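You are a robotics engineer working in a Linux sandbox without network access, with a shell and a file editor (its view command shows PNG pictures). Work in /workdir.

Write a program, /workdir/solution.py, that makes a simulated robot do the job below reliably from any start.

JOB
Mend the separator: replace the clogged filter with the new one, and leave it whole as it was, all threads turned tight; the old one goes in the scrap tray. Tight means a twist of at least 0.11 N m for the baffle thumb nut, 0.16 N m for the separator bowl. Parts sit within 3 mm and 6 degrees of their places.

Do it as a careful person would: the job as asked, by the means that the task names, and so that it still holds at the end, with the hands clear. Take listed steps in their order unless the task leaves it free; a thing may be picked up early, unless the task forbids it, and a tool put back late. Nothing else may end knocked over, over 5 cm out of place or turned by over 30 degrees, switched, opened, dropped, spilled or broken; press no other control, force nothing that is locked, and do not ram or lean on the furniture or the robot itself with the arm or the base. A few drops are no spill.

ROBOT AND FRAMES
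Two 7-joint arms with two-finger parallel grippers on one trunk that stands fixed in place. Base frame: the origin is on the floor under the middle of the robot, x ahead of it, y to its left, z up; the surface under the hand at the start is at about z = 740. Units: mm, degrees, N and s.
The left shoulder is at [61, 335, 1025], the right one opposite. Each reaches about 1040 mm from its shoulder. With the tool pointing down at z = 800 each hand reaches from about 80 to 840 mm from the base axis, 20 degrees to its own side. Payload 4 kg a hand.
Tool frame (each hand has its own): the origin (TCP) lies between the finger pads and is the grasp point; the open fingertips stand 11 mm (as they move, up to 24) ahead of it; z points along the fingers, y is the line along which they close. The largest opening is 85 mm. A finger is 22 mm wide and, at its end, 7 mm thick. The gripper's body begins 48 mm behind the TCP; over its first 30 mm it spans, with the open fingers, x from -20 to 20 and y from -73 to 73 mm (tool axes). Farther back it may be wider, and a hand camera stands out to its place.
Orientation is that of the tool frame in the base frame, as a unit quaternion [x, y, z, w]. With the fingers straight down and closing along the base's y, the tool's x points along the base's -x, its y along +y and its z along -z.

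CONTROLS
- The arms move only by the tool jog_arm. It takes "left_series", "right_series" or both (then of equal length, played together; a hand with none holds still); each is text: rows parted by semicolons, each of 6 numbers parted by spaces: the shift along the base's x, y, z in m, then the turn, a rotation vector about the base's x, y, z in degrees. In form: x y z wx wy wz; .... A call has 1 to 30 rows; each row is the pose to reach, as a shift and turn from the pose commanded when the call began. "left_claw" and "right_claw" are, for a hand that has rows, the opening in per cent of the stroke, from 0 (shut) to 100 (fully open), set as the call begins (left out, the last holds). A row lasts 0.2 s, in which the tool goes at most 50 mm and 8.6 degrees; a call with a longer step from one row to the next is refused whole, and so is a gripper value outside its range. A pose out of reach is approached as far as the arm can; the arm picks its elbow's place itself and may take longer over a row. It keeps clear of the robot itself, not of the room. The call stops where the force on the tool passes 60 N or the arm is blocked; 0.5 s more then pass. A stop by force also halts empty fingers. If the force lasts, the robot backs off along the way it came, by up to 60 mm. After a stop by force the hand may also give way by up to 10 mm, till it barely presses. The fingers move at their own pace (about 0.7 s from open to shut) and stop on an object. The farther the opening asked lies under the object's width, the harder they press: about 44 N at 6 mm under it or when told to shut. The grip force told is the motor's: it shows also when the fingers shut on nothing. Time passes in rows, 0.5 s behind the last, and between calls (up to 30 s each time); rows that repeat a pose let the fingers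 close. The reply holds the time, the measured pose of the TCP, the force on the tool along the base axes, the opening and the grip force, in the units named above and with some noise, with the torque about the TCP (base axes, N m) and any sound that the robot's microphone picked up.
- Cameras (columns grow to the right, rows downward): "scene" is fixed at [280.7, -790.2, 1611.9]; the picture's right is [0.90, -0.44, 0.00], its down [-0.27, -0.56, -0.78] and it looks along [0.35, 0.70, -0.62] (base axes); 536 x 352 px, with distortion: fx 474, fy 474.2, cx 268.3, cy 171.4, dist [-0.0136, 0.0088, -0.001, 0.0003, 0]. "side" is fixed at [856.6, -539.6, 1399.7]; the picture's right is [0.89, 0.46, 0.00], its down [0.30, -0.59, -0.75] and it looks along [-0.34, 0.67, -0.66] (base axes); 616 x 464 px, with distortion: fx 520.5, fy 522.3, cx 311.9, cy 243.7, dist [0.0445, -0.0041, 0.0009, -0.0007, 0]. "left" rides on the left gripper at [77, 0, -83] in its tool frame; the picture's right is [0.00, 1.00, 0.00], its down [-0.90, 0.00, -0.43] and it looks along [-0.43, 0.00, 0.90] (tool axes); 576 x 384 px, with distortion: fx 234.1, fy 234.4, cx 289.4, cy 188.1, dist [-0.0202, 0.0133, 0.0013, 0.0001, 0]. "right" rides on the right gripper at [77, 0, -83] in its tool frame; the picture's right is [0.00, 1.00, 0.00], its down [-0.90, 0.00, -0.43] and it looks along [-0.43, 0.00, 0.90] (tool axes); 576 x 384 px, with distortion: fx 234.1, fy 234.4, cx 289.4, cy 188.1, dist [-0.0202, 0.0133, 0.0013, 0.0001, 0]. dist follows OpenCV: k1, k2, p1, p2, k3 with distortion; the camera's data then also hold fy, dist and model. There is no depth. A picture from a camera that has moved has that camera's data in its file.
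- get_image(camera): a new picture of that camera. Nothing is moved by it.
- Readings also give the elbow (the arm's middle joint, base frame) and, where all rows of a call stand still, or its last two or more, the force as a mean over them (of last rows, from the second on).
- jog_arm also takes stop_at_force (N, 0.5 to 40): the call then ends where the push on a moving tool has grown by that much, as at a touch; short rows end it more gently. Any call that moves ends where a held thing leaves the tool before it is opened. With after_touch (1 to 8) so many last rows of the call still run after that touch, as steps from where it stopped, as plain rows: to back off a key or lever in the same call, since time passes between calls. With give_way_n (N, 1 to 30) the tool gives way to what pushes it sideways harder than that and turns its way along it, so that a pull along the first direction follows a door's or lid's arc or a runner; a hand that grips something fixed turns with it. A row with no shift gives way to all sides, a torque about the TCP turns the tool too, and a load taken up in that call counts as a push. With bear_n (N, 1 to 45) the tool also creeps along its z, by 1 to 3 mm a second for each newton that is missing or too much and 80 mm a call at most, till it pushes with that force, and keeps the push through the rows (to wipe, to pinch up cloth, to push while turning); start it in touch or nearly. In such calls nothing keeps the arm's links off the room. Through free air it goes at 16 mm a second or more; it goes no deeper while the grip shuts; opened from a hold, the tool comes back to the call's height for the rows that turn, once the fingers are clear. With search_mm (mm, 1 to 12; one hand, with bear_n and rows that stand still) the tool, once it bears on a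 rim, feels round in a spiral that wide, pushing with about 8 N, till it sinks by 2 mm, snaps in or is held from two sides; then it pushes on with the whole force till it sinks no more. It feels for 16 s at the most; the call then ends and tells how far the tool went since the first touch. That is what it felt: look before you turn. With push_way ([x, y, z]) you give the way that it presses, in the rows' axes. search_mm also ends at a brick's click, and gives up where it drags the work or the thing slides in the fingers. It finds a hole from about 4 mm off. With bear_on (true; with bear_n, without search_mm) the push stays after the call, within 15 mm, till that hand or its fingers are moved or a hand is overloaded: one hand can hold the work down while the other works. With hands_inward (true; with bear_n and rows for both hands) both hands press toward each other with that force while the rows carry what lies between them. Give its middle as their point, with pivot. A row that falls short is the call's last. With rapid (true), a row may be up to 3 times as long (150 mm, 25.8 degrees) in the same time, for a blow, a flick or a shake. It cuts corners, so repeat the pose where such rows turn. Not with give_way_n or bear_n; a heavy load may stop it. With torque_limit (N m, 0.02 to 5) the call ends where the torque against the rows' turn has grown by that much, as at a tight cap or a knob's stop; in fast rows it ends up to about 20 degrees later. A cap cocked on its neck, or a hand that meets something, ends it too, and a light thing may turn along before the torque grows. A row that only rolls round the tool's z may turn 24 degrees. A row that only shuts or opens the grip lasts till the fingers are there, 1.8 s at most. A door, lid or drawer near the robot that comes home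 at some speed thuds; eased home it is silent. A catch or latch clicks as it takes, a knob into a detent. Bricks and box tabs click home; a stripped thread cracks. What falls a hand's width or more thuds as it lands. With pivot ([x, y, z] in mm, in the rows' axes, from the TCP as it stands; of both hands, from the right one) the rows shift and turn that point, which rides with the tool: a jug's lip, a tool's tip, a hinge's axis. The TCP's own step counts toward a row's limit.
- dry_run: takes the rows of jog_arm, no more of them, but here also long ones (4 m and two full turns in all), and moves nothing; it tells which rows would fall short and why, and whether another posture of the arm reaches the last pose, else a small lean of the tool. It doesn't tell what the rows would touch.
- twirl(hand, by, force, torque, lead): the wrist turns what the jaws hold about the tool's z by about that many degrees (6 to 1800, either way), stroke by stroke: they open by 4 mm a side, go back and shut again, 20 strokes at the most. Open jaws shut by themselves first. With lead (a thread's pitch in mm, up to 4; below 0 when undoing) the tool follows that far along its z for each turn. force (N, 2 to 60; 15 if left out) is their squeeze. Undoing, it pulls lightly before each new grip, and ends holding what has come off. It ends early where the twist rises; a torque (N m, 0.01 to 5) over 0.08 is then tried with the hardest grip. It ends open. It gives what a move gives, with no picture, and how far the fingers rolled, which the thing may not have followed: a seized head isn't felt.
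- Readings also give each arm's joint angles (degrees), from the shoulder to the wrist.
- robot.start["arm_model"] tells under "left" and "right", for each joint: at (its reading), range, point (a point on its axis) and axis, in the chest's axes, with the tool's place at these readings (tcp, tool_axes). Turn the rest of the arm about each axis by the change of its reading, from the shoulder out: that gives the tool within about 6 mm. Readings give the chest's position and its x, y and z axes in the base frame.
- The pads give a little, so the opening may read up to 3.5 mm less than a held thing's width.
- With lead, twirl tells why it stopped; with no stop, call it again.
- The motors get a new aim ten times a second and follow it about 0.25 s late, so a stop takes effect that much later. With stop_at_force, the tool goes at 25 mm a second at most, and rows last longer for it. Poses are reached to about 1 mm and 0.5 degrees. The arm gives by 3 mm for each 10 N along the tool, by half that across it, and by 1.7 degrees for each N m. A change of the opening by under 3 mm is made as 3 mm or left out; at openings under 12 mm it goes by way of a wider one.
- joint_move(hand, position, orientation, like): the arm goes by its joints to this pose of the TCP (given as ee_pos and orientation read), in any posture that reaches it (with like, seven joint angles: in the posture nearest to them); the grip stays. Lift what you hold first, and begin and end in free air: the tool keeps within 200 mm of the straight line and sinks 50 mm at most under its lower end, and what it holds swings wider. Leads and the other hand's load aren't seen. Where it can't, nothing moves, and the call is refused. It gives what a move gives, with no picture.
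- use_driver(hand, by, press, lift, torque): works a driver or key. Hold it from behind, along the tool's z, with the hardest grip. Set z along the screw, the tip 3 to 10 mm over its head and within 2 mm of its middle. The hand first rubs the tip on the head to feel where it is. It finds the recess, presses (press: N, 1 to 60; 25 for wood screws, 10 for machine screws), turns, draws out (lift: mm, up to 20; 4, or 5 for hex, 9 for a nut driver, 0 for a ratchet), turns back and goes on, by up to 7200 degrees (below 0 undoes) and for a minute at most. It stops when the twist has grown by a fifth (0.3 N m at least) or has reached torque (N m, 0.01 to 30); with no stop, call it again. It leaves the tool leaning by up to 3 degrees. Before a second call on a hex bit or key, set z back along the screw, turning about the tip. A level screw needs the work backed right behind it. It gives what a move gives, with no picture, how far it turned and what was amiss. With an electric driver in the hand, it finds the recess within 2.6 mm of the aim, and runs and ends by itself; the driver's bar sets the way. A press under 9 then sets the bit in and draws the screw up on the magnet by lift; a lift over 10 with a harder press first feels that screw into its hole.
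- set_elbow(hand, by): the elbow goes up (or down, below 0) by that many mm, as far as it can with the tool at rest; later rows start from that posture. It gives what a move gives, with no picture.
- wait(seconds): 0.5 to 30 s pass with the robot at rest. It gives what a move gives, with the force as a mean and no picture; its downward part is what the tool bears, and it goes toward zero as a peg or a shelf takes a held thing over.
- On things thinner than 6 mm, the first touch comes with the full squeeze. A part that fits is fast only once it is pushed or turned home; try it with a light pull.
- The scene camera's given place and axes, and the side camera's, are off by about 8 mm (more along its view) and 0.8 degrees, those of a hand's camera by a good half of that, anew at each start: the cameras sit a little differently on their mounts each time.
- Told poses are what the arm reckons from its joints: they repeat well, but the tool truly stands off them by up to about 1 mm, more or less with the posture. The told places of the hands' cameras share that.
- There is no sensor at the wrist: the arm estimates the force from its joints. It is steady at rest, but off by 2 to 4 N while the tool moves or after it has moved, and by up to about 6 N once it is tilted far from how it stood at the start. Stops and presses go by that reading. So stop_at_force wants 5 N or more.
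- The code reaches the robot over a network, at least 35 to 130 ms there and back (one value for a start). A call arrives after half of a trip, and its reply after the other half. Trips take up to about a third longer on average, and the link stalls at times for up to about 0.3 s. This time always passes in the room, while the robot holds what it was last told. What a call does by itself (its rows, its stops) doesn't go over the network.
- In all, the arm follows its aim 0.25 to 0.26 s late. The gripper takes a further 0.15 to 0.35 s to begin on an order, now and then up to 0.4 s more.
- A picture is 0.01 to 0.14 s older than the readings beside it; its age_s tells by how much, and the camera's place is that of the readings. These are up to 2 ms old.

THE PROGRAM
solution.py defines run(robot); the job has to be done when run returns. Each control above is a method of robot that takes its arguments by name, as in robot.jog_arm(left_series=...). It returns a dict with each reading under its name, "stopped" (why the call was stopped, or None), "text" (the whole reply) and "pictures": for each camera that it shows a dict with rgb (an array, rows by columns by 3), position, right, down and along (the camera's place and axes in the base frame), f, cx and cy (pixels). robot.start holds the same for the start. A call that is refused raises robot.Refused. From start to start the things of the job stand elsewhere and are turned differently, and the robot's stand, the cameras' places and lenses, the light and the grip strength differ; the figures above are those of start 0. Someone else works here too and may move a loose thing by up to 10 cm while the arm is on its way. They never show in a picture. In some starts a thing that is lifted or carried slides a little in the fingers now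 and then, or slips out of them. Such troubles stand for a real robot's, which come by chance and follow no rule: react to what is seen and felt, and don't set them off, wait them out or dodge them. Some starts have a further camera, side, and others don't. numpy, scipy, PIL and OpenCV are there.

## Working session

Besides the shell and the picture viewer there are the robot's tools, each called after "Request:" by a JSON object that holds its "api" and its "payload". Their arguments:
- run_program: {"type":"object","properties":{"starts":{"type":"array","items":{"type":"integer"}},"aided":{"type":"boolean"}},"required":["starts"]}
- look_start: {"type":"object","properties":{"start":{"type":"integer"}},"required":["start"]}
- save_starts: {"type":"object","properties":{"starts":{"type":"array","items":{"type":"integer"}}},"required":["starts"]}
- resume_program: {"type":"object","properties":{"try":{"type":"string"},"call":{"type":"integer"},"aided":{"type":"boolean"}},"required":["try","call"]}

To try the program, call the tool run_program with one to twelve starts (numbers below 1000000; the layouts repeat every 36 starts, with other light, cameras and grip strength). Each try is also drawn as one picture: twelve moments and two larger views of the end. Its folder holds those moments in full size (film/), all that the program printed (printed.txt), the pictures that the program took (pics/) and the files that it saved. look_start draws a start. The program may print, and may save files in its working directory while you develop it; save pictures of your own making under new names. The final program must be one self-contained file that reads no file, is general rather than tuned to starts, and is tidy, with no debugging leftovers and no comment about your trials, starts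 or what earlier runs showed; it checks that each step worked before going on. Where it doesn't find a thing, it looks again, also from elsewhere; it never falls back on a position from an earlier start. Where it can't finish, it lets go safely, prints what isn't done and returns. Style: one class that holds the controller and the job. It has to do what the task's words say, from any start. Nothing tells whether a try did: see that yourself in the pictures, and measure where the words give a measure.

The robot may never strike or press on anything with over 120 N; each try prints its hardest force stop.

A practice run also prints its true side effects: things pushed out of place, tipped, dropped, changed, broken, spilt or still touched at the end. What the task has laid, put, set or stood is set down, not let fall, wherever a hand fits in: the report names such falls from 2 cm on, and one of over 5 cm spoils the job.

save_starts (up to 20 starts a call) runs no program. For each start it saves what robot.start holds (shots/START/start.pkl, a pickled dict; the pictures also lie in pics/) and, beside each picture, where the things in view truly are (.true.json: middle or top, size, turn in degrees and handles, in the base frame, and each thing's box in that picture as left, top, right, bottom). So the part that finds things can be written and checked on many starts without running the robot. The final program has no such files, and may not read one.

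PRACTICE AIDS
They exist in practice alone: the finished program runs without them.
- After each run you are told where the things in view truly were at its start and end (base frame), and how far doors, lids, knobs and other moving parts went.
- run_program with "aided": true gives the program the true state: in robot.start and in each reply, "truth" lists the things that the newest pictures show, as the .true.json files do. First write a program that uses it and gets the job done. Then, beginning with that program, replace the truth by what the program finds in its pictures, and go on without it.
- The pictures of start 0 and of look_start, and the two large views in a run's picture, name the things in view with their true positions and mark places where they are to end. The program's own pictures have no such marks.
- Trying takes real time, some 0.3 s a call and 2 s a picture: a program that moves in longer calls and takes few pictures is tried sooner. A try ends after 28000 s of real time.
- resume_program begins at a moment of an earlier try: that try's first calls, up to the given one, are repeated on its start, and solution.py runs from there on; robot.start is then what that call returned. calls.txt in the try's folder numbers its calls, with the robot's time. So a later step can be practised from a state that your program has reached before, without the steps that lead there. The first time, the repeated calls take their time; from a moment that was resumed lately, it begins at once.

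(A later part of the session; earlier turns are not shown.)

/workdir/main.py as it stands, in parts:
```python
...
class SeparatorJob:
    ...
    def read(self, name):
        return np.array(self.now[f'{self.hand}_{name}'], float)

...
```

```bash
cd /workdir && sed -n 800,1170p main.py
```

```text
                                  for distance, side in ((90, 180), (90, 0), (200, 90), (200, 270))]
        for point, height in places:
            stance = self.overlooking(point, height, turn)
            if self.stretch(stance) < STRETCH:
                self.travel(stance)
                self.note_loose_things(self.look())
                if found():
                    return True
        return False

    def locate(self, name, turn=0):
        """Finds a part anew, on the separator or loose; the turn of the hand varies the views."""
        last = self.poses.pop(name, self.block)
        if apart(last, self.block) < 45 and self.inspect(name) is not None:
            return
        self.set_gap(FULL_GAP)
        if not self.search(last, lambda: name in self.poses, turn):
            raise RuntimeError(f'the {name} was not found')

    # ---- getting ready

    def overview(self, hand, guess):
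        """Puts that hand to work and the other aside; gives the separator's place and the view that showed it."""
        self.use('right' if hand == 'left' else 'left')
        self.stand(np.r_[300, self.shoulder[1], 1150, 0, 0])
        self.use(hand)
        self.stand(np.r_[420, 0.55 * self.shoulder[1], 1080, 0, 0])
        sweep = [self.aim + [ahead, side, 0, 0, 0] for ahead in (150, 300) for side in (0, -0.7 * self.shoulder[1])]
        for point in ([] if guess is None else [guess]) + sweep:
            self.move(self.overlooking(point, 320), 35)
            view = self.look()
            point = spot_block([view])
            if point is not None:
                return point, view
        raise RuntimeError('the separator was not found')

    def survey(self):
        """Finds the separator, chooses the hand, learns how its camera sits, and notes the loose things."""
        self.mount[:] = 0
        guess = spot_block([view_of(picture, self.mount) for picture in self.robot.start['pictures'].values()])
        point, overview = self.overview('right', guess)
        if point[1] > 25:
            point, overview = self.overview('left', point)

        shifts = np.mgrid[-9:10:3, -9:10:3, 0:90:6].reshape(3, -1).T
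        self.block = max((np.r_[point + [dx, dy, 0], turn, 0] for dx, dy, turn in shifts),
                         key=lambda pose: contrast(overview, [BLOCK_FACE], pose))
        views = [overview]
        self.calibrate(views)
        for side in (70, -70):
            self.move(np.r_[self.block[0] - 50, self.block[1] + side, MAT + 145, self.bearing(point), 5], 35)
            views.append(self.look())
        self.calibrate(views)
        self.move(self.above_head(MAT + 126, self.bearing(point) + 135), 35)
        self.reach_down(self.above_head(MAT + 90, self.aim[3]))
        views.append(self.look())
        for _ in range(3):
            self.roll(-min(90, self.roll_room(-1)))
            views.append(self.look())
        self.calibrate(views)

        self.head = max((self.head + [0, 0, 0, turn, 0] for turn in (0, 90)),
                        key=lambda pose: sum(contrast(view, PORTS, pose) for view in views))
        self.block[3] = self.head[3]
        self.away = self.head[3] % 180 - 90
        mat, cells = map_of(overview, overview.mat, MAT)
        self.mat_edges = np.percentile(self.beyond(cells[mat > 0.5]), [0.3, 99.7])
        self.poses = {name: upright(name, self.head, PARTS[name].seat) for name in ('bowl', 'nut', 'old filter')}
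        for view in views[:3]:
            self.note_loose_things(view)

    # ---- loose parts

    def standing_grips(self, name):
        """Some (cost, stance) to grip a standing part; in a tight place it can be taken by its top."""
        part, pose = PARTS[name], self.poses[name]
        # From straight above, the bowl's shell would hide its collar from the camera.
        tilts = range(-24, 13 if name == 'bowl' else 49, 6)
        return [(abs(tilt) + 40 * (rise > 0), gripping(name, pose, heading, tilt) + rise * UP)
                for rise in (0, min(part.height - part.grip + 2, 25))
                for tilt in tilts for heading in self.headings(pose)]

    def lying_grips(self, name):
        """Some (cost, stance) to grip a lying part, best so that it can be stood up; a filter also by its ends."""
        pose, options = self.poses[name], []
        for turn in range(0, 360, 90 if 'filter' in name else 180):
            for tilt in range(LEAST_TILT, MOST_TILT + 1, 5):
                stance = gripping(name, pose, nearest_turn(pose[3] + turn, self.bearing(pose)), tilt)
                needed = upright_tilt(name, pose, stance)
                lean = abs(needed - np.clip(needed, LEAST_TILT, MOST_TILT)) if name != 'old filter' else 0
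                cost = 170 if turn % 180 else 120 if lean > 22 else 2 * lean
                options.append((cost + 0.3 * abs(tilt), stance))
        return options

    def pick(self, name, grips=None):
        """Takes a part that stands or lies loose, looking at it from above and again between the fingers."""
        planned = self.poses[name]
        stance = self.best_stance(name, grips or (self.lying_grips if planned[4] else self.standing_grips)(name))
        self.set_gap(PARTS[name].width + np.clip(2 * self.clearance(name, stance), 6, 12))
        self.travel(stance + max(MAT + 100 - stance[2], 40) * UP)
        self.reach_down(stance + self.recheck(name) - planned)
        pose = self.recheck(name)
        self.squeeze(name)
        self.take(name, pose)

    def landing_options(self, spots):
        """Some (cost, stance) to set the held part down: upright if may be, else flat with room to stand it up."""
        name, options = self.held, []
        for tilt in self.hold.tilt + np.arange(-180, 181, 6):
            lean = self.hold.tilt - tilt
            flat = abs(lean) > 45
            wobble = abs(abs(lean) - 90 * flat)
            if wobble > (7 if flat else 27) or not LEAST_TILT - 1 <= tilt <= MOST_TILT + 1:
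                continue
            for cost, point in spots:
                floor = self.floor_at(point)
                for heading in self.headings(point):
                    stance = off_floor(name, self.carrying(point, floor, heading, tilt), floor)
                    options.append((cost + wobble + (80 + self.regrip_cost(stance, floor) if flat else 0), stance))
        return options

    def regrip_cost(self, stance, floor):
        """How awkward it is to stand the held part up after laying it flat in that stance."""
        pose = resting(self.held, self.carried(stance), floor)
        heading = nearest_turn(pose[3] + 180, self.bearing(pose))
        return min(self.awkwardness(self.held, gripping(self.held, pose, heading, MOST_TILT)), 100)

    def set_down(self, spots):
        """Sets the held part down at one of spots(), after a look at the place, and sees that it stays."""
        name = self.held
        stance = self.best_stance(name, self.landing_options(spots()))
        for _ in range(3):
            self.travel(stance)
            self.note_loose_things(self.look())
            stance = self.best_stance(name, self.landing_options(spots()))
            if apart(stance, self.aim) < 8 and np.abs(stance - self.aim)[3:].max() < 5:
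                break
        else:
            raise RuntimeError(f'no free place was found for the {name}')
        floor = self.floor_at(self.carried(self.aim))
        if not self.lower(self.foot() - floor + PARTS[name].grip - 8) or self.foot() > floor + 6 + PARTS[name].slide:
            raise RuntimeError(f'the {name} did not come down where it should')
        self.release(floor)
        self.move(self.aim + max(body(name, self.poses[name])[:, 2].max() + 30 - self.aim[2], 20) * UP)
        self.recheck(name)

    def put_aside(self):
        self.set_down(lambda: self.free_spots(self.held))

    def stand_up(self, name):
        for _ in range(3):
            if self.poses[name][4]:
                self.pick(name)
                self.put_aside()
        if self.poses[name][4]:
            raise RuntimeError(f'the {name} could not be stood up')

    def tip_over(self, name):
        """Lays a part that stands on its head onto its side, from where it can be stood on its foot."""
        pose = self.poses[name]
        self.pick(name, [(0, gripping(name, pose, heading, MOST_TILT - 5)) for heading in self.headings(pose)])
        self.hold.tilt -= 180
        self.put_aside()

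    # ---- parts on the separator

    def grip_height(self, name, foot):
        part = PARTS[name]
        return foot + part.grip + fingertip(part.width) - 8

    def reach_round(self, name):
        """Brings the open fingers round a part on the separator; gives the height of its foot."""
        foot = self.inspect(name)
        if foot is None:
            raise RuntimeError(f'the {name} is not on the separator')
        foot = np.clip(foot, PARTS[name].seat, PARTS[name].rest)
        self.reach_down(self.above_head(self.grip_height(name, foot), self.aim[3]))
        return foot

    def roll(self, by, rise=0.0, spin=21.0, **options):
        """Turns the upright tool about the stud's axis."""
        start = self.above_head(*self.aim[2:4])
        self.follow([start] + line(start, start + [0, 0, rise, by, 0], 1, spin), **options)

    def stroke(self, name, foot, by, **options):
        """Winds the open hand back, grips, and turns a threaded part by up to that much; gives the turn made."""
        part, way = PARTS[name], np.sign(by)
        self.set_gap(part.width + 10)
        self.move(self.above_head(self.grip_height(name, foot), self.aim[3]))
        if self.roll_room(way) < abs(by):
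            limit = 140 + way * (self.aim[3] - self.bearing(self.aim))
            self.roll(-way * max(min(self.roll_room(-way), limit, abs(by) - self.roll_room(way)), 0))
        self.squeeze(name)
        by, heading = way * min(self.roll_room(way), abs(by)), self.aim[3]
        self.roll(by, part.pitch * by / 360 - 0.3, **options)
        return abs(self.aim[3] - heading)

    def unscrew(self, name, foot, spare):
        """Turns a part till its thread has run out, and spare degrees more; ends gripping it."""
        part = PARTS[name]
        degrees = 360 * (part.rest - foot) / part.pitch + spare
        while degrees > 1:
            made = self.stroke(name, foot, min(degrees, STROKE))
            foot = min(foot + part.pitch * made / 360, part.rest)
            degrees -= max(made, 20)

    def lift_off(self):
        """Lifts the held part off the separator; if the head comes along, it is put back and let go instead."""
        part = PARTS[self.held]
        self.move(self.aim + 9 * UP, 3)
        if self.head_lifted(self.look()):
            self.lower(9)
            self.release(part.rest)
            return False
        self.move(self.aim + max(STUD_TOP + 6 - self.foot(), 0) * UP, 10)
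        return True

    def take_off(self, name):
        part = PARTS[name]
        foot = self.reach_round(name)
        for _ in range(4):
            if part.pitch:
                self.unscrew(name, foot, 500)
            else:
                self.squeeze(name)
            foot = part.rest
            self.take(name, upright(name, self.measured(), foot))
            if self.lift_off():
                return
        raise RuntimeError(f'the {name} does not come off')

    def gauge_slide(self):
        """Touches the stud's top with the held part's foot, to learn how far it has slid along the fingers."""
        part, heading, tilt = PARTS[self.held], *self.aim[3:]
        self.move(self.carrying(self.head + (part.radius - 6) * direction(heading + 90), self.foot(), heading, tilt))
        if not self.lower(self.foot() - STUD_TOP + part.grip - 8):
            raise RuntimeError(f'the {self.held} did not touch the stud')
        self.hold.offset[2] += (self.foot() - STUD_TOP) / np.cos(np.radians(tilt))

    def lay_on(self, name):
        """Brings the held part onto the stud or the thread, trying places round it till it sinks, and lets go."""
        part, tilt = PARTS[name], self.hold.tilt
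        stance = self.best_stance(name, [(0, self.carrying(self.head, part.mouth + 3, heading, tilt))
                                         for heading in self.headings(self.head)])
        self.travel(stance)
        self.refind_head(self.look())
        self.gauge_slide()
        rings = ((0, [0]), (1.2, range(0, 360, 60)), (2.3, range(30, 390, 30)))
        for miss in [radius * direction(stance[3] + turn) for radius, turns in rings for turn in turns]:
            foot = max(self.foot(), part.mouth) + 3
            self.move(self.aim + (foot - self.foot()) * UP)
            self.settle(self.carrying(self.head + miss, foot, stance[3], tilt), 0.35)
            if not self.lower(self.foot() - part.rest + 3) or self.foot() > part.mouth + 4:
                break
            if self.foot() < part.rest + max(2.2, (part.mouth - part.rest) / 4):
                self.release(part.rest)
                return
        if self.lift_off():
            raise RuntimeError(f'the {name} does not go on')

    def tighten(self, name):
        """Screws a part down till three strokes in a row stall at once; false if they don't, or it then stands high."""
        part = PARTS[name]
        depth, stalls = self.reach_round(name), 0
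        while stalls < 3 and depth > part.seat - 5 * part.pitch:
            torque = 0.3 if depth > part.seat - 2.5 * part.pitch else part.tight + 0.08
            spin = 21 if depth > part.seat + 2 * part.pitch else 12
            made = self.stroke(name, max(depth, part.seat), -STROKE, spin=spin, torque_limit=torque)
            stalls = stalls + 1 if self.now['stopped'] and made < 75 else 0
            depth -= part.pitch * max(made, 30) / 360
        foot = self.inspect(name)
        if foot is None:
            raise RuntimeError(f'the {name} is not on the separator')
        return stalls == 3 and foot < part.seat + 2

    # ---- the job

    def park(self, name):
        if self.on_stud(self.poses[name]):
            self.take_off(name)
            self.put_aside()

    def scrap(self, name):
        if self.tray is None and not self.search(self.block, lambda: self.tray is not None):
            raise RuntimeError('the scrap tray was not found')
        if not self.in_tray(self.poses[name]):
            if self.on_stud(self.poses[name]):
                self.take_off(name)
            else:
                self.pick(name)
            self.set_down(lambda: [(0, self.tray)])
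            self.locate(name)
        if not self.in_tray(self.poses[name]):
            raise RuntimeError(f'the {name} is not in the tray')

    def fit_part(self, name):
        self.stand_up(name)
        if not self.on_stud(self.poses[name]):
            self.pick(name)
            self.lay_on(name)
        if not PARTS[name].pitch:
            if self.inspect(name) is None:
                raise RuntimeError(f'the {name} is not on the separator')
        elif not self.tighten(name):
            self.park(name)
            if name == 'nut':
                # Its thread takes from one side only, and it may have turned over in a fall.
                self.tip_over(name)
                self.stand_up(name)
            raise RuntimeError(f'the {name} did not screw down tight')

    def let_go(self):
        """Sets down what is held, or opens where the fingers are, and lifts the hand clear."""
        if self.held:
            self.put_aside()
        self.rest()
        self.resync()
        self.set_gap(float(self.read('finger_gap')) + 10)
        self.move(self.aim + max(MAT + 145 - self.aim[2], 0) * UP)

    def attempt(self, step, *names):
        """Does a step, and begins it anew from a fresh look at its part where it goes wrong."""
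        for count, turn in enumerate((0, 0, 35, -35, 0, 20, -20, 0)):
            try:
                if count:
                    self.let_go()
                for name in names:
                    if count or name not in self.poses:
                        self.locate(name, turn)
                return step(*names)
            except (RuntimeError, self.robot.Refused) as error:
                reason = error
        raise RuntimeError(reason)

    def finish(self):
        """Leaves nothing in the hand and the hand well clear, whatever went before."""
        for last_try in (False, False, True):
            with suppress(RuntimeError, self.robot.Refused):
                if self.held and last_try:
                    self.lower(self.foot() - TABLE)
                    self.release(self.foot())
                self.let_go()
                self.move(self.overlooking(self.aim, 320), 35)
                return

    def run(self):
        steps = [('find the separator', self.survey),
                 ('take the bowl off', self.park, 'bowl'),
                 ('take the nut off', self.park, 'nut'),
                 ('put the old filter in the scrap tray', self.scrap, 'old filter'),
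                 ('fit the new filter', self.fit_part, 'new filter'),
                 ('screw the nut on tight', self.fit_part, 'nut'),
                 ('screw the bowl on tight', self.fit_part, 'bowl')]
        try:
            while steps:
                self.attempt(*steps[0][1:])
                steps.pop(0)
            print('The filter is replaced; the nut and the bowl are tight.')
        except Exception as error:
            print(f'Stopped: {error}. Not done: {", ".join(step[0] for step in steps)}.')
        self.finish()


def run(robot):
    SeparatorJob(robot).run()
```

```bash
cd /workdir && cat dbg.py drop.py lg.sh t8.py t10.py t16.py
```

```text
# ======== development wrapper ========
import pickle, time, traceback, copy
np.set_printoptions(precision=2, suppress=True, linewidth=220)
class Spy:
    def __init__(s, robot, job): s.r=robot; s.job=job; s.start=robot.start; s.Refused=robot.Refused; s.n=0; s.truth={}; s.pic=None
    def __getattr__(s, name):
        f=getattr(s.r,name)
        def call(**kw):
            r=f(**kw); s.n+=1; j=s.job[0]
            for t in r.get('truth',[]): s.truth[t['name']]=t
            if name=='get_image': s.pic=r['pictures'][kw['camera']]; s.fresh=[t['name'] for t in r.get('truth',[])]
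            elif j.hand and 'clock' in r:
                h=j.hand
                extra=[l for l in r['text'].split('\n') if not l.startswith(('clock','left_','right_','chest','right joints','left joints','stops so far'))]
                if j.held and TN[j.held] in s.truth:
                    t=s.truth[TN[j.held]]; o=Rotation.from_quat(r[h+'_orientation']).inv().apply(np.array(t['centre'])-r[h+'_ee_pos'])-j.hold.offset
                    extra=[f"HOLD {j.held[:3]} {np.round(o,1)} tilt {t['tilt']}"]+extra
                rows=[v.count(';')+1 for k,v in kw.items() if k.endswith('series')]
                print(f"      #{s.n} {name}{rows} t={r['clock']} p={r[h+'_ee_pos']} F={r[h+'_force']} Tz={r[h+'_torque'][2]} gap={r[h+'_finger_gap']}/{r[h+'_finger_force']} j={[round(x) for x in r[h+'_joint angles']]}",{k:v for k,v in kw.items() if not k.endswith('series')} if name=='jog_arm' else '',extra or '',file=LOG,flush=True)
            return r
        return call
LOG=open('log.txt','w')
TN={'bowl':'separator bowl','nut':'baffle thumb nut','old filter':'clogged filter','new filter':'new filter'}
def log(*a): print(*a,file=LOG,flush=True)
class Dev(SeparatorJob):
    def look(self):
        v=super().look(); v.n=self.robot.n
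        st={k:copy.deepcopy(x) for k,x in self.__dict__.items() if k not in('robot','now')}
        st['now']={k:x for k,x in self.now.items() if k not in('pictures','truth')}
        pic=dict(self.robot.pic); pic['rgb']=cv2.imencode('.png',pic['rgb'])[1]
        pickle.dump(dict(pic=pic,state=st,truth={k:t for k,t in self.robot.truth.items() if k in self.robot.fresh},stack=[f.name for f in traceback.extract_stack() if f.name!='g'][-7:-1]),open(f'look{v.n:03d}.pkl','wb'))
        log(f'   LOOK {v.n}',self.measured(),[(k,self.robot.truth[n]['centre'],self.robot.truth[n]['tilt']) for k,n in TN.items() if n in self.robot.fresh])
        return v
def traced(name,show=None):
    f=getattr(SeparatorJob,name)
    def g(self,*a,**k):
        args=[x for x in a if isinstance(x,(str,int,float))]
        if not show: log(f'> {name}',args,'call',self.robot.n)
        try: r=f(self,*a,**k)
        except Exception as e:
            if not hasattr(e,'seen'):
                e.seen=1; log('!!',self.robot.n,repr(e)); print('!!',self.robot.n,str(e)[:90])
                if not isinstance(e,RuntimeError): log(traceback.format_exc())
            raise
        log(f'< {name}',args,r,show(self) if show else '')
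        return r
    setattr(Dev,name,g)
for n in 'survey take_off park scrap fit_part pick lay_on tighten locate set_down let_go inspect'.split(): traced(n)
traced('calibrate',lambda s:(s.mount,s.block,s.head))
traced('refind_head',lambda s:s.head)
traced('gauge_slide',lambda s:s.hold.offset)
traced('take',lambda s:(s.hold.offset,round(s.hold.tilt,1)))
traced('note_loose_things',lambda s:(s.poses,s.tray))
traced('lower',lambda s:s.foot() if s.held else '')
for n in 'head_lifted seen_on_stud best_stance recheck stroke'.split(): traced(n,lambda s:'')
def run(robot):
    box_=[None]; job=Dev(Spy(robot,box_)); box_[0]=job; t=time.process_time()
    try: DEV(job) if 'DEV' in globals() else job.run()
    except Exception:
        log(traceback.format_exc()); print(traceback.format_exc()[-120:])
    print('cpu',round(time.process_time()-t))


# ======== injected drops (development only) ========
_follow=SeparatorJob.follow
def follow(self,path,**o):
    if not hasattr(self,'rng_'):
        self.rng_=np.random.default_rng(int(abs(self.robot.start['left_ee_pos'][0]*1000+self.robot.start['right_ee_pos'][1]*10))+SEED); self.drops_=[]
    caller=traceback.extract_stack()[-2].name
    if self.held in DROP and caller=='travel' and len(path)>=4 and apart(path[-1],self.aim)>40:
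        key=(self.held,[f.name for f in traceback.extract_stack() if f.name in('park','scrap','fit_part')][:1])
        if key not in self.drops_ and self.rng_.random()<DROP[self.held]:
            self.drops_.append(key); k=int(self.rng_.integers(1,len(path)-1))
            _follow(self,path[:k]); w=PARTS[self.held].width
            _follow(self,path[k:k+3],**{f'{self.hand}_claw':100*(w+14)/85})
            self.set_gap(w-10); self.rest(); self.resync()
            t=self.robot.truth.get(TN[self.held]); print('DROP',self.robot.n,self.held,np.round(self.aim[:3]-np.r_[self.head[:2],0]),'->',t and np.round(np.array(t['centre'])-np.r_[self.head[:2],0]),t and t['tilt'])
            return False
    return _follow(self,path,**o)
Dev.follow=follow
#!/bin/bash
# lg.sh run from to : condensed log
f=runs/$1/log.txt
awk -v a=${2:-0} -v b=${3:-9999} '{ if (match($0,/^ +#[0-9]+/)) {n=substr($1,2)+0}; if (n>=a && n<=b) print }' $f | sed -E "s/ j=\[[^]]*\]//; s/np\.float64//g; s/array//g; s/the force on the tool changed.*/F/; s/ +/ /g; s/'(right|left)_claw'/claw/; s/([0-9]\.[0-9]{2})[0-9]+/\1/g" | cut -c1-${W:-200}
# refind_head scatter and seen_on_stud
from lk import *
import collections,copy
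R=collections.defaultdict(list); S=collections.defaultdict(list)
for f in sorted(glob.glob(f'runs/{sys.argv[1]}_start*/look*.pkl')):
    d=load(f); j=d.job
    if j.head is None or 'survey' in d.stack: continue
    st=j.measured()
    if apart(st,j.head)>25 or st[2]>905: continue
    h0=j.head.copy(); j.refind_head(d.view)
    e=tool_axes(np.r_[st[:4],0]).inv().apply(j.head[:3]-h0[:3])
    on=[n for n in PARTS if d.truth[n] and apart(d.truth[n]['centre'],h0)<3 and n!=j.held and d.truth[n]['centre'][2]-PARTS[n].height/2<PARTS[n].rest+2]
    R[(j.held,on[0] if on else None,'survey' in d.stack)].append([*e[:2],apart(j.head,j.block)])
    if not j.held and 'survey' not in d.stack:
        for n in PARTS:
            if on and list(PARTS).index(on[0])<list(PARTS).index(n) and not(on[0]=='old filter'): continue
            foot=j.seen_on_stud(n,d.view)
            S[(n,n in on)].append(np.nan if foot is None else foot-(d.truth[n]['centre'][2]-PARTS[n].height/2 if n in on else 0))
for k,v in R.items():
    v=np.array(v); print(k,len(v),'mean',v.mean(0),'sd',v.std(0),'max',np.abs(v).max(0))
for k,v in S.items(): print(k,np.array(v))
# loose part detection on all stored looks
from lk import *
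import collections,time
R=collections.defaultdict(list); bad=[]; t0=time.time(); ims=[]
for f in sorted(glob.glob(f'runs/{sys.argv[1]}_start*/look*.pkl'))[::int(sys.argv[2])]:
    d=load(f); j=d.job
    if j.head is None or 'survey' in d.stack or not np.isfinite(j.mat_edges).all(): continue
    for n in PARTS:
        t=d.truth[n]
        if n==j.held or n in j.poses and j.on_stud(j.poses[n]): continue
        loose=t is not None and t['centre'][2]<790
        p=j.spot_part(n,d.view,0.6)
        vis=0
        if loose:
            P=np.r_[t['centre'],0,0]; px=project(d.view,body(n,P)); vis=(sample(d.view.clear,px[None])[0]>0.5).mean()
        key=(n,'tray' if loose and j.in_tray(P) else '')
        if p is None:
            if vis>0.85: R[key].append('miss'); bad.append((f[5:-4],n,'miss',round(np.linalg.norm(P[:3]-d.view.position)))); ims.append(label(crop(d.pic['rgb'],px.mean(0),50,2.5),f[7:-4]+n[:3]))
        elif loose and apart(p,P)<6 and (p[4]>0)==(t['tilt']>45): R[key].append('ok')
        else:
            R[key].append('false'); bad.append((f[5:-4],n,'false',p.round(),t and t['centre'],round(confirm(n,d.view,p)[1],2)))
            ims.append(label(crop(d.pic['rgb'],project(d.view,p[None,:3])[0],50,2.5,[(project(d.view,body(n,p)),(255,0,0))]),f[7:-4]+n[:3]))
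for k,v in R.items(): print(k,collections.Counter(v))
for b in bad[:30]: print(*b)
print(time.time()-t0)
if ims: sheet(ims[:20],'pics/fit.png',5)
from lk import *
import collections
# supports in recheck looks: true place, displaced and absent
R=collections.defaultdict(list); rng=np.random.default_rng(0)
for f in sorted(glob.glob(f'runs/{sys.argv[1]}/look*.pkl')):
    d=U(open(f,'rb')).load()
    if d['stack'][-1]!='recheck': continue
    d=load(f); j=d.job; st=j.measured()
    n=min(j.poses,key=lambda k:apart(j.poses[k],st)+100*j.on_stud(j.poses[k])); P=j.poses[n]
    if not d.truth[n] or apart(P,d.truth[n]['centre'])>5 or (d.truth[n]['tilt']>20)!=(P[4]>0): continue
    p,s=confirm(n,d.view,P); key=(n,d.stack[-2],'low' if st[2]<810 else 'high')
    a=direction(rng.uniform(0,360)); row=[s]
    for r in (10,18,60):
        q,s2=confirm(n,d.view,P+r*a); row.append(s2*(apart(q,P+r*a)<6))
    R[key].append(row)
    if s<0.42: print(f,n,key,round(s,2),st)
for k in sorted(R):
    r=np.array(R[k]); print(k,len(r),'true',np.percentile(r[:,0],[0,10,50]),'false max',r[:,1:].max(0))
```

```bash
cd /workdir && cp main.py dev/main_v5.py && (time python3 t8.py 022) 2>&1 | tail -30
```

```text
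(None, 'bowl', False) 24 mean [ 0.15 -0.05  0.2 ] sd [0.28 0.29 0.15] max [0.65 0.69 0.5 ]
('bowl', 'nut', False) 8 mean [0.19 0.12 0.41] sd [0.31 0.44 0.28] max [0.91 0.87 0.72]
(None, 'nut', False) 24 mean [-0.05 -0.05  0.26] sd [0.25 0.31 0.15] max [0.69 0.8  0.57]
('nut', 'old filter', False) 8 mean [ 0.03 -0.01  0.19] sd [0.27 0.31 0.13] max [0.47 0.48 0.5 ]
(None, 'old filter', False) 8 mean [0.02 0.15 0.24] sd [0.29 0.23 0.1 ] max [0.56 0.39 0.4 ]
('old filter', None, False) 8 mean [0.05 0.11 0.36] sd [0.21 0.11 0.12] max [0.39 0.22 0.52]
('new filter', None, False) 8 mean [-0.02 -0.01  0.3 ] sd [0.27 0.22 0.15] max [0.4  0.41 0.53]
(None, 'new filter', False) 8 mean [ 0.13 -0.14  0.32] sd [0.18 0.07 0.16] max [0.44 0.23 0.54]
('nut', 'new filter', False) 8 mean [-0.11 -0.02  0.29] sd [0.21 0.16 0.13] max [0.43 0.2  0.43]
('bowl', True) [-0.19  0.29 -0.42 -0.98 -0.17 -0.68 -0.34 -0.32 -0.18 -0.46  0.96 -0.4  -0.73  0.03 -0.49 -0.52  0.1   0.29 -0.39 -0.01  0.01 -0.19 -0.2  -0.37]
('bowl', False) [nan nan nan nan nan nan nan nan nan nan nan nan nan nan nan nan nan nan nan nan nan nan nan nan nan nan nan nan nan nan nan nan nan nan nan nan nan nan nan nan]
('nut', True) [ 0.12  0.32  0.08 -0.27  0.23 -0.35 -0.18  0.2  -0.16 -0.13  0.26 -0.04 -0.3   0.26 -0.23 -0.01  0.28  0.29 -0.05  0.27 -0.14 -0.47  0.08 -0.2 ]
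('nut', False) [nan nan nan nan nan nan nan nan nan nan nan nan nan nan nan nan]
('old filter', True) [-0.64  0.89 -1.59  1.33 -0.36 -0.62  0.11  0.47]
('new filter', False) [nan nan nan nan nan nan nan nan]
('old filter', False) [nan nan nan nan nan nan nan nan]
('new filter', True) [0. 0. 0. 0. 0. 0. 0. 0.]

real	0m12.822s
user	0m12.786s
sys	0m0.220s
```

```bash
cd /workdir && (time python3 t10.py '022_*' 3) 2>&1 | tail -40; ls runs | tail -30
```

```text
0.000431060791015625

real	0m0.609s
user	0m0.773s
sys	0m0.032s
020_start35
020_start6
021_start19
021_start35
021_start51
021_start52
021_start54
021_start56
021_start57
021_start6
022_start54
022_start57
022_start59
022_start60
022_start61
022_start62
022_start63
022_start64
023_start10
023_start3
023_start4
023_start5
023_start7
023_start8
024_start10
024_start11
024_start12
024_start5
024_start7
024_start8
```

```bash
cd /workdir && (time python3 t10.py 022 2) 2>&1 | tail -40
```

```text
('new filter', '') Counter({'ok': 36})
('bowl', '') Counter({'ok': 37})
('nut', '') Counter({'ok': 24})
('old filter', 'tray') Counter({'ok': 14, 'miss': 2})
022_start59/look198 old filter miss 150
022_start62/look208 old filter miss 148
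98.53607559204102

real	1m39.175s
user	1m39.341s
sys	0m0.276s
```

```bash
cd /workdir && (time python3 t10.py 024 2) 2>&1 | tail -40
```

```text
('new filter', '') Counter({'ok': 50, 'false': 4})
('bowl', '') Counter({'ok': 47, 'miss': 2})
('nut', '') Counter({'ok': 35, 'false': 13})
('old filter', '') Counter({'ok': 14})
('old filter', 'tray') Counter({'ok': 25, 'miss': 1})
024_start11/look263 new filter false [ 716. -207.  761.    0.    0.] [716.0, -209.0, 761.0] 0.87
024_start11/look274 new filter false [ 716. -208.  761.    0.    0.] [716.0, -209.0, 761.0] 0.86
024_start11/look445 bowl miss 122
024_start5/look1014 nut false [528. 139. 754.   0.   0.] [527.0, 138.0, 754.0] 0.96
024_start5/look1025 nut false [528. 139. 754.   0.   0.] [527.0, 138.0, 754.0] 0.93
024_start5/look1186 nut false [528. 139. 754.   0.   0.] [527.0, 139.0, 754.0] 0.9
024_start5/look1197 nut false [528. 139. 754.   0.   0.] [527.0, 139.0, 754.0] 0.88
024_start5/look1357 nut false [636.  -2. 754.   0.   0.] [615.0, 50.0, 826.0] 0.41
024_start5/look1514 nut false [528. 139. 754.   0.   0.] [528.0, 138.0, 754.0] 0.96
024_start5/look343 nut false [518.  91. 754.   0.   0.] [517.0, 90.0, 754.0] 0.98
024_start5/look351 nut false [518.  91. 754.   0.   0.] [517.0, 90.0, 754.0] 0.76
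024_start5/look361 nut false [517.  91. 754.   0.   0.] [517.0, 90.0, 754.0] 0.47
024_start5/look657 nut false [525. 139. 754.   0.   0.] [525.0, 138.0, 754.0] 0.73
024_start5/look667 nut false [525. 139. 754.   0.   0.] [525.0, 138.0, 754.0] 0.78
024_start5/look827 nut false [528. 138. 754.   0.   0.] [527.0, 138.0, 754.0] 0.7
024_start5/look837 nut false [528. 138. 754.   0.   0.] [527.0, 138.0, 754.0] 0.92
024_start8/look163 bowl miss 114
024_start8/look197 old filter miss 229
024_start8/look257 new filter false [618.  -8. 761.   0.   0.] [618.0, -8.0, 761.0] 0.81
024_start8/look268 new filter false [617.  -8. 761.   0.   0.] [618.0, -8.0, 761.0] 0.85
166.11069655418396

real	2m46.701s
user	2m46.827s
sys	0m0.464s
```

```bash
cd /workdir && (cat main.py dbg.py drop.py; echo "SEED=0; DROP={'new filter':1,'old filter':0.7,'nut':0.5,'bowl':0.4}") > solution.py && python3 -c "import ast;ast.parse(open('solution.py').read())"
```

```text
(no output)
```

Request:
{"api": "run_program", "payload": {"starts": [5,10,3,4,13,14], "aided": true}}

```text
start 5: the program ran to its end; ended at 684 s after 457 calls; force stops 0; side effects: none; picture: runs/025_start5/film.png
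truly, at the start (base frame, mm): new filter middle [714.0, 50.0, 761.0], turned -76.0 degrees; baffle thumb nut middle [615.0, 50.0, 826.0], turned -90.0 degrees; separator bowl middle [615.0, 50.0, 820.0], turned -90.0 degrees; clogged filter middle [615.0, 50.0, 807.0], turned -90.0 degrees; trap scrap top [615.0, 280.0, 752.0], turned -90.0 degrees; scrap tray middle [615.0, 280.0, 759.0], turned -90.0 degrees; separator head middle [615.0, 50.0, 790.0], turned -90.0 degrees; separator project board middle [605.0, 50.0, 752.0], turned -90.0 degrees
truly, at the end (base frame, mm): new filter middle [614.0, 51.0, 807.0], turned -87.0 degrees; baffle thumb nut middle [540.0, 49.0, 754.0], turned -82.0 degrees; separator bowl middle [505.0, 50.0, 783.0], turned 65.0 degrees; clogged filter middle [615.0, 280.0, 765.0], turned -30.0 degrees; trap scrap top [615.0, 280.0, 752.0], turned -90.0 degrees; separator head middle [615.0, 50.0, 790.0], turned -90.0 degrees; separator project board middle [605.0, 50.0, 752.0], turned -90.0 degrees; scrap tray middle [615.0, 280.0, 759.0], turned -90.0 degrees; separator leaflet middle [882.0, 48.0, 873.0], turned -90.0 degrees
DROP 178 nut [-79.  79. 799.] -> [-70.  68. 754.] 0
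!! 180 the nut slipped out of the fingers
DROP 205 old filter [ -0.  93. 840.] -> [ -2.  70. 761.] 0
!! 207 the old filter slipped out of the fingers
DROP 256 new filter [ 12.   1. 882.] -> [ 35.   1. 777.] 0
!! 258 the new filter slipped out of the fingers
DROP 322 nut [  0.   1. 870.] -> [-75.  -2. 754.] 180
!! 324 the nut slipped out of the fingers
!! 349 the nut is not where it was expected
!! 366 the nut is not where it was expected
!! 383 the nut is not where it was expected
!! 400 the nut is not where it was expected
!! 417 the nut is not where it was expected
!! 434 the nut is not where it was expected
!! 453 the nut is not where it was expected
Stopped: the nut is not where it was expected. Not done: screw the nut on tight, screw the bowl on tight.
cpu 25

start 10: the program ran to its end; ended at 563 s after 318 calls; force stops 0; side effects: none; picture: runs/025_start10/film.png
truly, at the start (base frame, mm): new filter middle [699.0, -101.0, 761.0], turned -77.0 degrees; baffle thumb nut middle [615.0, 0.0, 826.0], turned -90.0 degrees; separator bowl middle [615.0, 0.0, 820.0], turned -90.0 degrees; clogged filter middle [615.0, 0.0, 807.0], turned -90.0 degrees; trap scrap top [615.0, 230.0, 752.0], turned -90.0 degrees; separator head middle [615.0, 0.0, 790.0], turned -90.0 degrees; separator project board middle [605.0, 0.0, 752.0], turned -90.0 degrees; scrap tray middle [615.0, 230.0, 759.0], turned -90.0 degrees
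truly, at the end (base frame, mm): new filter middle [699.0, -101.0, 761.0], turned -77.0 degrees; baffle thumb nut middle [512.0, -27.0, 754.0], turned -126.0 degrees; separator bowl middle [585.0, -121.0, 783.0], turned 31.0 degrees; clogged filter middle [573.0, 154.0, 759.0], turned -64.0 degrees; trap scrap top [615.0, 230.0, 752.0], turned -90.0 degrees; separator head middle [616.0, 0.0, 790.0], turned -90.0 degrees; scrap tray middle [615.0, 230.0, 759.0], turned -90.0 degrees; separator project board middle [605.0, 0.0, 752.0], turned -90.0 degrees; separator leaflet middle [888.0, 79.0, 873.0], turned -90.0 degrees
DROP 194 old filter [ -3. 157. 823.] -> [ 35. 147. 759.] 90
!! 196 the old filter slipped out of the fingers
!! 213 the old filter is not where it was expected
!! 230 the old filter is not where it was expected
!! 248 the old filter is not where it was expected
!! 265 the old filter is not where it was expected
!! 282 the old filter is not where it was expected
!! 308 the arm could not get to where it had to
DROP 312 old filter [-52. 117. 815.] -> [-43. 153. 759.] 90
!! 314 the old filter slipped out of the fingers
Stopped: the old filter slipped out of the fingers. Not done: put the old filter in the scrap tray, fit the new filter, screw the nut on tight, screw the bowl on tight.
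cpu 18

start 3: the program ran to its end; ended at 812 s after 490 calls; force stops 0; side effects: none; picture: runs/025_start3/film.png
truly, at the start (base frame, mm): new filter middle [748.0, -313.0, 761.0], turned 71.0 degrees; baffle thumb nut middle [715.0, -150.0, 826.0], turned -90.0 degrees; separator bowl middle [715.0, -150.0, 820.0], turned -90.0 degrees; clogged filter middle [715.0, -150.0, 807.0], turned -90.0 degrees; trap scrap top [715.0, 80.0, 752.0], turned -90.0 degrees; scrap tray middle [715.0, 80.0, 759.0], turned -90.0 degrees
truly, at the end (base frame, mm): new filter middle [867.0, -312.0, 751.0], turned -179.0 degrees; baffle thumb nut middle [688.0, -257.0, 754.0], turned -150.0 degrees; separator bowl middle [611.0, -151.0, 783.0], turned 63.0 degrees; clogged filter middle [719.0, 83.0, 765.0], turned -128.0 degrees; trap scrap top [715.0, 80.0, 752.0], turned -90.0 degrees; separator head middle [715.0, -150.0, 790.0], turned -90.0 degrees; separator project board middle [705.0, -150.0, 752.0], turned -90.0 degrees
DROP 82 bowl [-110.   -0.  845.] -> [-104.    0.  783.] 0
!! 84 the bowl slipped out of the fingers
DROP 200 old filter [ -2. 106. 837.] -> [ 10.  74. 761.] 0
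!! 202 the old filter slipped out of the fingers
!! 232 no free place was found for the old filter
DROP 237 old filter [-89.  88. 810.] -> [-89.  90. 761.] 0
!! 239 the old filter slipped out of the fingers
DROP 288 new filter [ -1.  -0. 883.] -> [ 152. -161.  751.] 90
!! 290 the new filter slipped out of the fingers
!! 318 the new filter was not found
!! 346 the new filter was not found
!! 374 the new filter was not found
!! 402 the new filter was not found
!! 430 the new filter was not found
!! 458 the new filter was not found
!! 486 the new filter was not found
Stopped: the new filter was not found. Not done: fit the new filter, screw the nut on tight, screw the bowl on tight.
cpu 84

start 4: the program ran to its end; ended at 992 s after 625 calls; force stops 0; side effects: none; picture: runs/025_start4/film.png
truly, at the start (base frame, mm): new filter middle [682.0, -142.0, 761.0], turned 15.0 degrees; baffle thumb nut middle [615.0, -100.0, 826.0], turned -90.0 degrees; separator bowl middle [615.0, -100.0, 820.0], turned -90.0 degrees; clogged filter middle [615.0, -100.0, 807.0], turned -90.0 degrees; trap scrap top [615.0, 130.0, 752.0], turned -90.0 degrees; scrap tray middle [615.0, 130.0, 759.0], turned -90.0 degrees; separator head middle [615.0, -100.0, 790.0], turned -90.0 degrees; separator project board middle [605.0, -100.0, 752.0], turned -90.0 degrees
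truly, at the end (base frame, mm): new filter middle [615.0, -100.0, 807.0], turned -90.0 degrees; baffle thumb nut middle [615.0, -100.0, 826.0], turned -157.0 degrees; separator bowl middle [615.0, -100.0, 820.0], turned 49.0 degrees; clogged filter middle [616.0, 130.0, 763.0], turned -74.0 degrees; trap scrap top [615.0, 130.0, 752.0], turned -90.0 degrees; separator head middle [615.0, -100.0, 790.0], turned -89.0 degrees; separator project board middle [605.0, -100.0, 752.0], turned -90.0 degrees; scrap tray middle [615.0, 130.0, 759.0], turned -90.0 degrees; separator leaflet middle [893.0, -151.0, 873.0], turned -90.0 degrees
DROP 197 old filter [ -0. 122. 830.] -> [ 28. 120. 759.] 90
!! 199 the old filter slipped out of the fingers
DROP 248 new filter [ -1.   1. 882.] -> [106. -15. 759.] 90
!! 250 the new filter slipped out of the fingers
DROP 501 bowl [-19. -69. 903.] -> [-23. -84. 783.] 0
!! 503 the bowl slipped out of the fingers
!! 520 the bowl is not where it was expected
The filter is replaced; the nut and the bowl are tight.
cpu 26

start 13: the program ran to its end; ended at 784 s after 459 calls; force stops 0; side effects: none; picture: runs/025_start13/film.png
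truly, at the start (base frame, mm): new filter middle [674.0, -224.0, 761.0], turned 41.0 degrees; baffle thumb nut middle [665.0, -50.0, 826.0], turned -90.0 degrees; separator bowl middle [665.0, -50.0, 820.0], turned -90.0 degrees; clogged filter middle [665.0, -50.0, 807.0], turned -90.0 degrees; trap scrap top [665.0, 180.0, 752.0], turned -90.0 degrees; scrap tray middle [665.0, 180.0, 759.0], turned -90.0 degrees; separator head middle [665.0, -50.0, 790.0], turned -90.0 degrees; separator project board middle [655.0, -50.0, 752.0], turned -90.0 degrees
truly, at the end (base frame, mm): new filter middle [664.0, -50.0, 807.0], turned -4.0 degrees; baffle thumb nut middle [665.0, -50.0, 826.0], turned -61.0 degrees; separator bowl middle [665.0, -50.0, 820.0], turned 114.0 degrees; clogged filter middle [652.0, 213.0, 763.0], turned 148.0 degrees; trap scrap top [665.0, 180.0, 752.0], turned -90.0 degrees; separator head middle [665.0, -50.0, 790.0], turned -89.0 degrees; separator project board middle [655.0, -50.0, 752.0], turned -90.0 degrees; scrap tray middle [665.0, 180.0, 759.0], turned -90.0 degrees; separator leaflet middle [931.0, -79.0, 873.0], turned -88.0 degrees
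DROP 162 nut [-64. -64. 802.] -> [-59. -60. 754.] 0
!! 164 the nut slipped out of the fingers
DROP 193 old filter [ -5. 210. 822.] -> [-12. 264. 763.] 90
!! 195 the old filter slipped out of the fingers
DROP 218 new filter [  2. -35. 882.] -> [  3. -56. 761.] 0
!! 220 the new filter slipped out of the fingers
DROP 396 bowl [ -1.  -1. 916.] -> [  0.   1. 824.] 0
!! 398 the bowl slipped out of the fingers
The filter is replaced; the nut and the bowl are tight.
cpu 12

start 14: the program ran to its end; ended at 900 s after 552 calls; force stops 0; side effects: none; picture: runs/025_start14/film.png
truly, at the start (base frame, mm): new filter middle [681.0, -140.0, 761.0], turned -153.0 degrees; baffle thumb nut middle [615.0, 0.0, 826.0], turned -90.0 degrees; separator bowl middle [615.0, 0.0, 820.0], turned -90.0 degrees; clogged filter middle [615.0, 0.0, 807.0], turned -90.0 degrees; trap scrap top [615.0, 230.0, 752.0], turned -90.0 degrees; scrap tray middle [615.0, 230.0, 759.0], turned -90.0 degrees; separator head middle [615.0, 0.0, 790.0], turned -90.0 degrees; separator project board middle [605.0, 0.0, 752.0], turned -90.0 degrees; separator leaflet middle [880.0, -55.0, 873.0], turned -92.0 degrees
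truly, at the end (base frame, mm): new filter middle [615.0, -1.0, 807.0], turned -156.0 degrees; baffle thumb nut middle [615.0, 0.0, 826.0], turned -176.0 degrees; separator bowl middle [615.0, 0.0, 820.0], turned -140.0 degrees; clogged filter middle [620.0, 229.0, 765.0], turned -120.0 degrees; trap scrap top [615.0, 230.0, 752.0], turned -90.0 degrees; separator head middle [615.0, 0.0, 790.0], turned -89.0 degrees; separator project board middle [605.0, 0.0, 752.0], turned -90.0 degrees; scrap tray middle [615.0, 230.0, 759.0], turned -90.0 degrees; separator leaflet middle [880.0, -55.0, 873.0], turned -92.0 degrees
!! 77 the bowl slipped out of the fingers
DROP 212 new filter [ 37. -78. 827.] -> [  52. -107.  761.] 0
!! 214 the new filter slipped out of the fingers
!! 236 the new filter slipped out of the fingers
DROP 408 bowl [ -0.   0. 917.] -> [ -77. -158.  769.] 92
!! 410 the bowl slipped out of the fingers
!! 439 the bowl slipped out of the fingers
!! 461 the bowl slipped out of the fingers
The filter is replaced; the nut and the bowl are tight.
cpu 20
```

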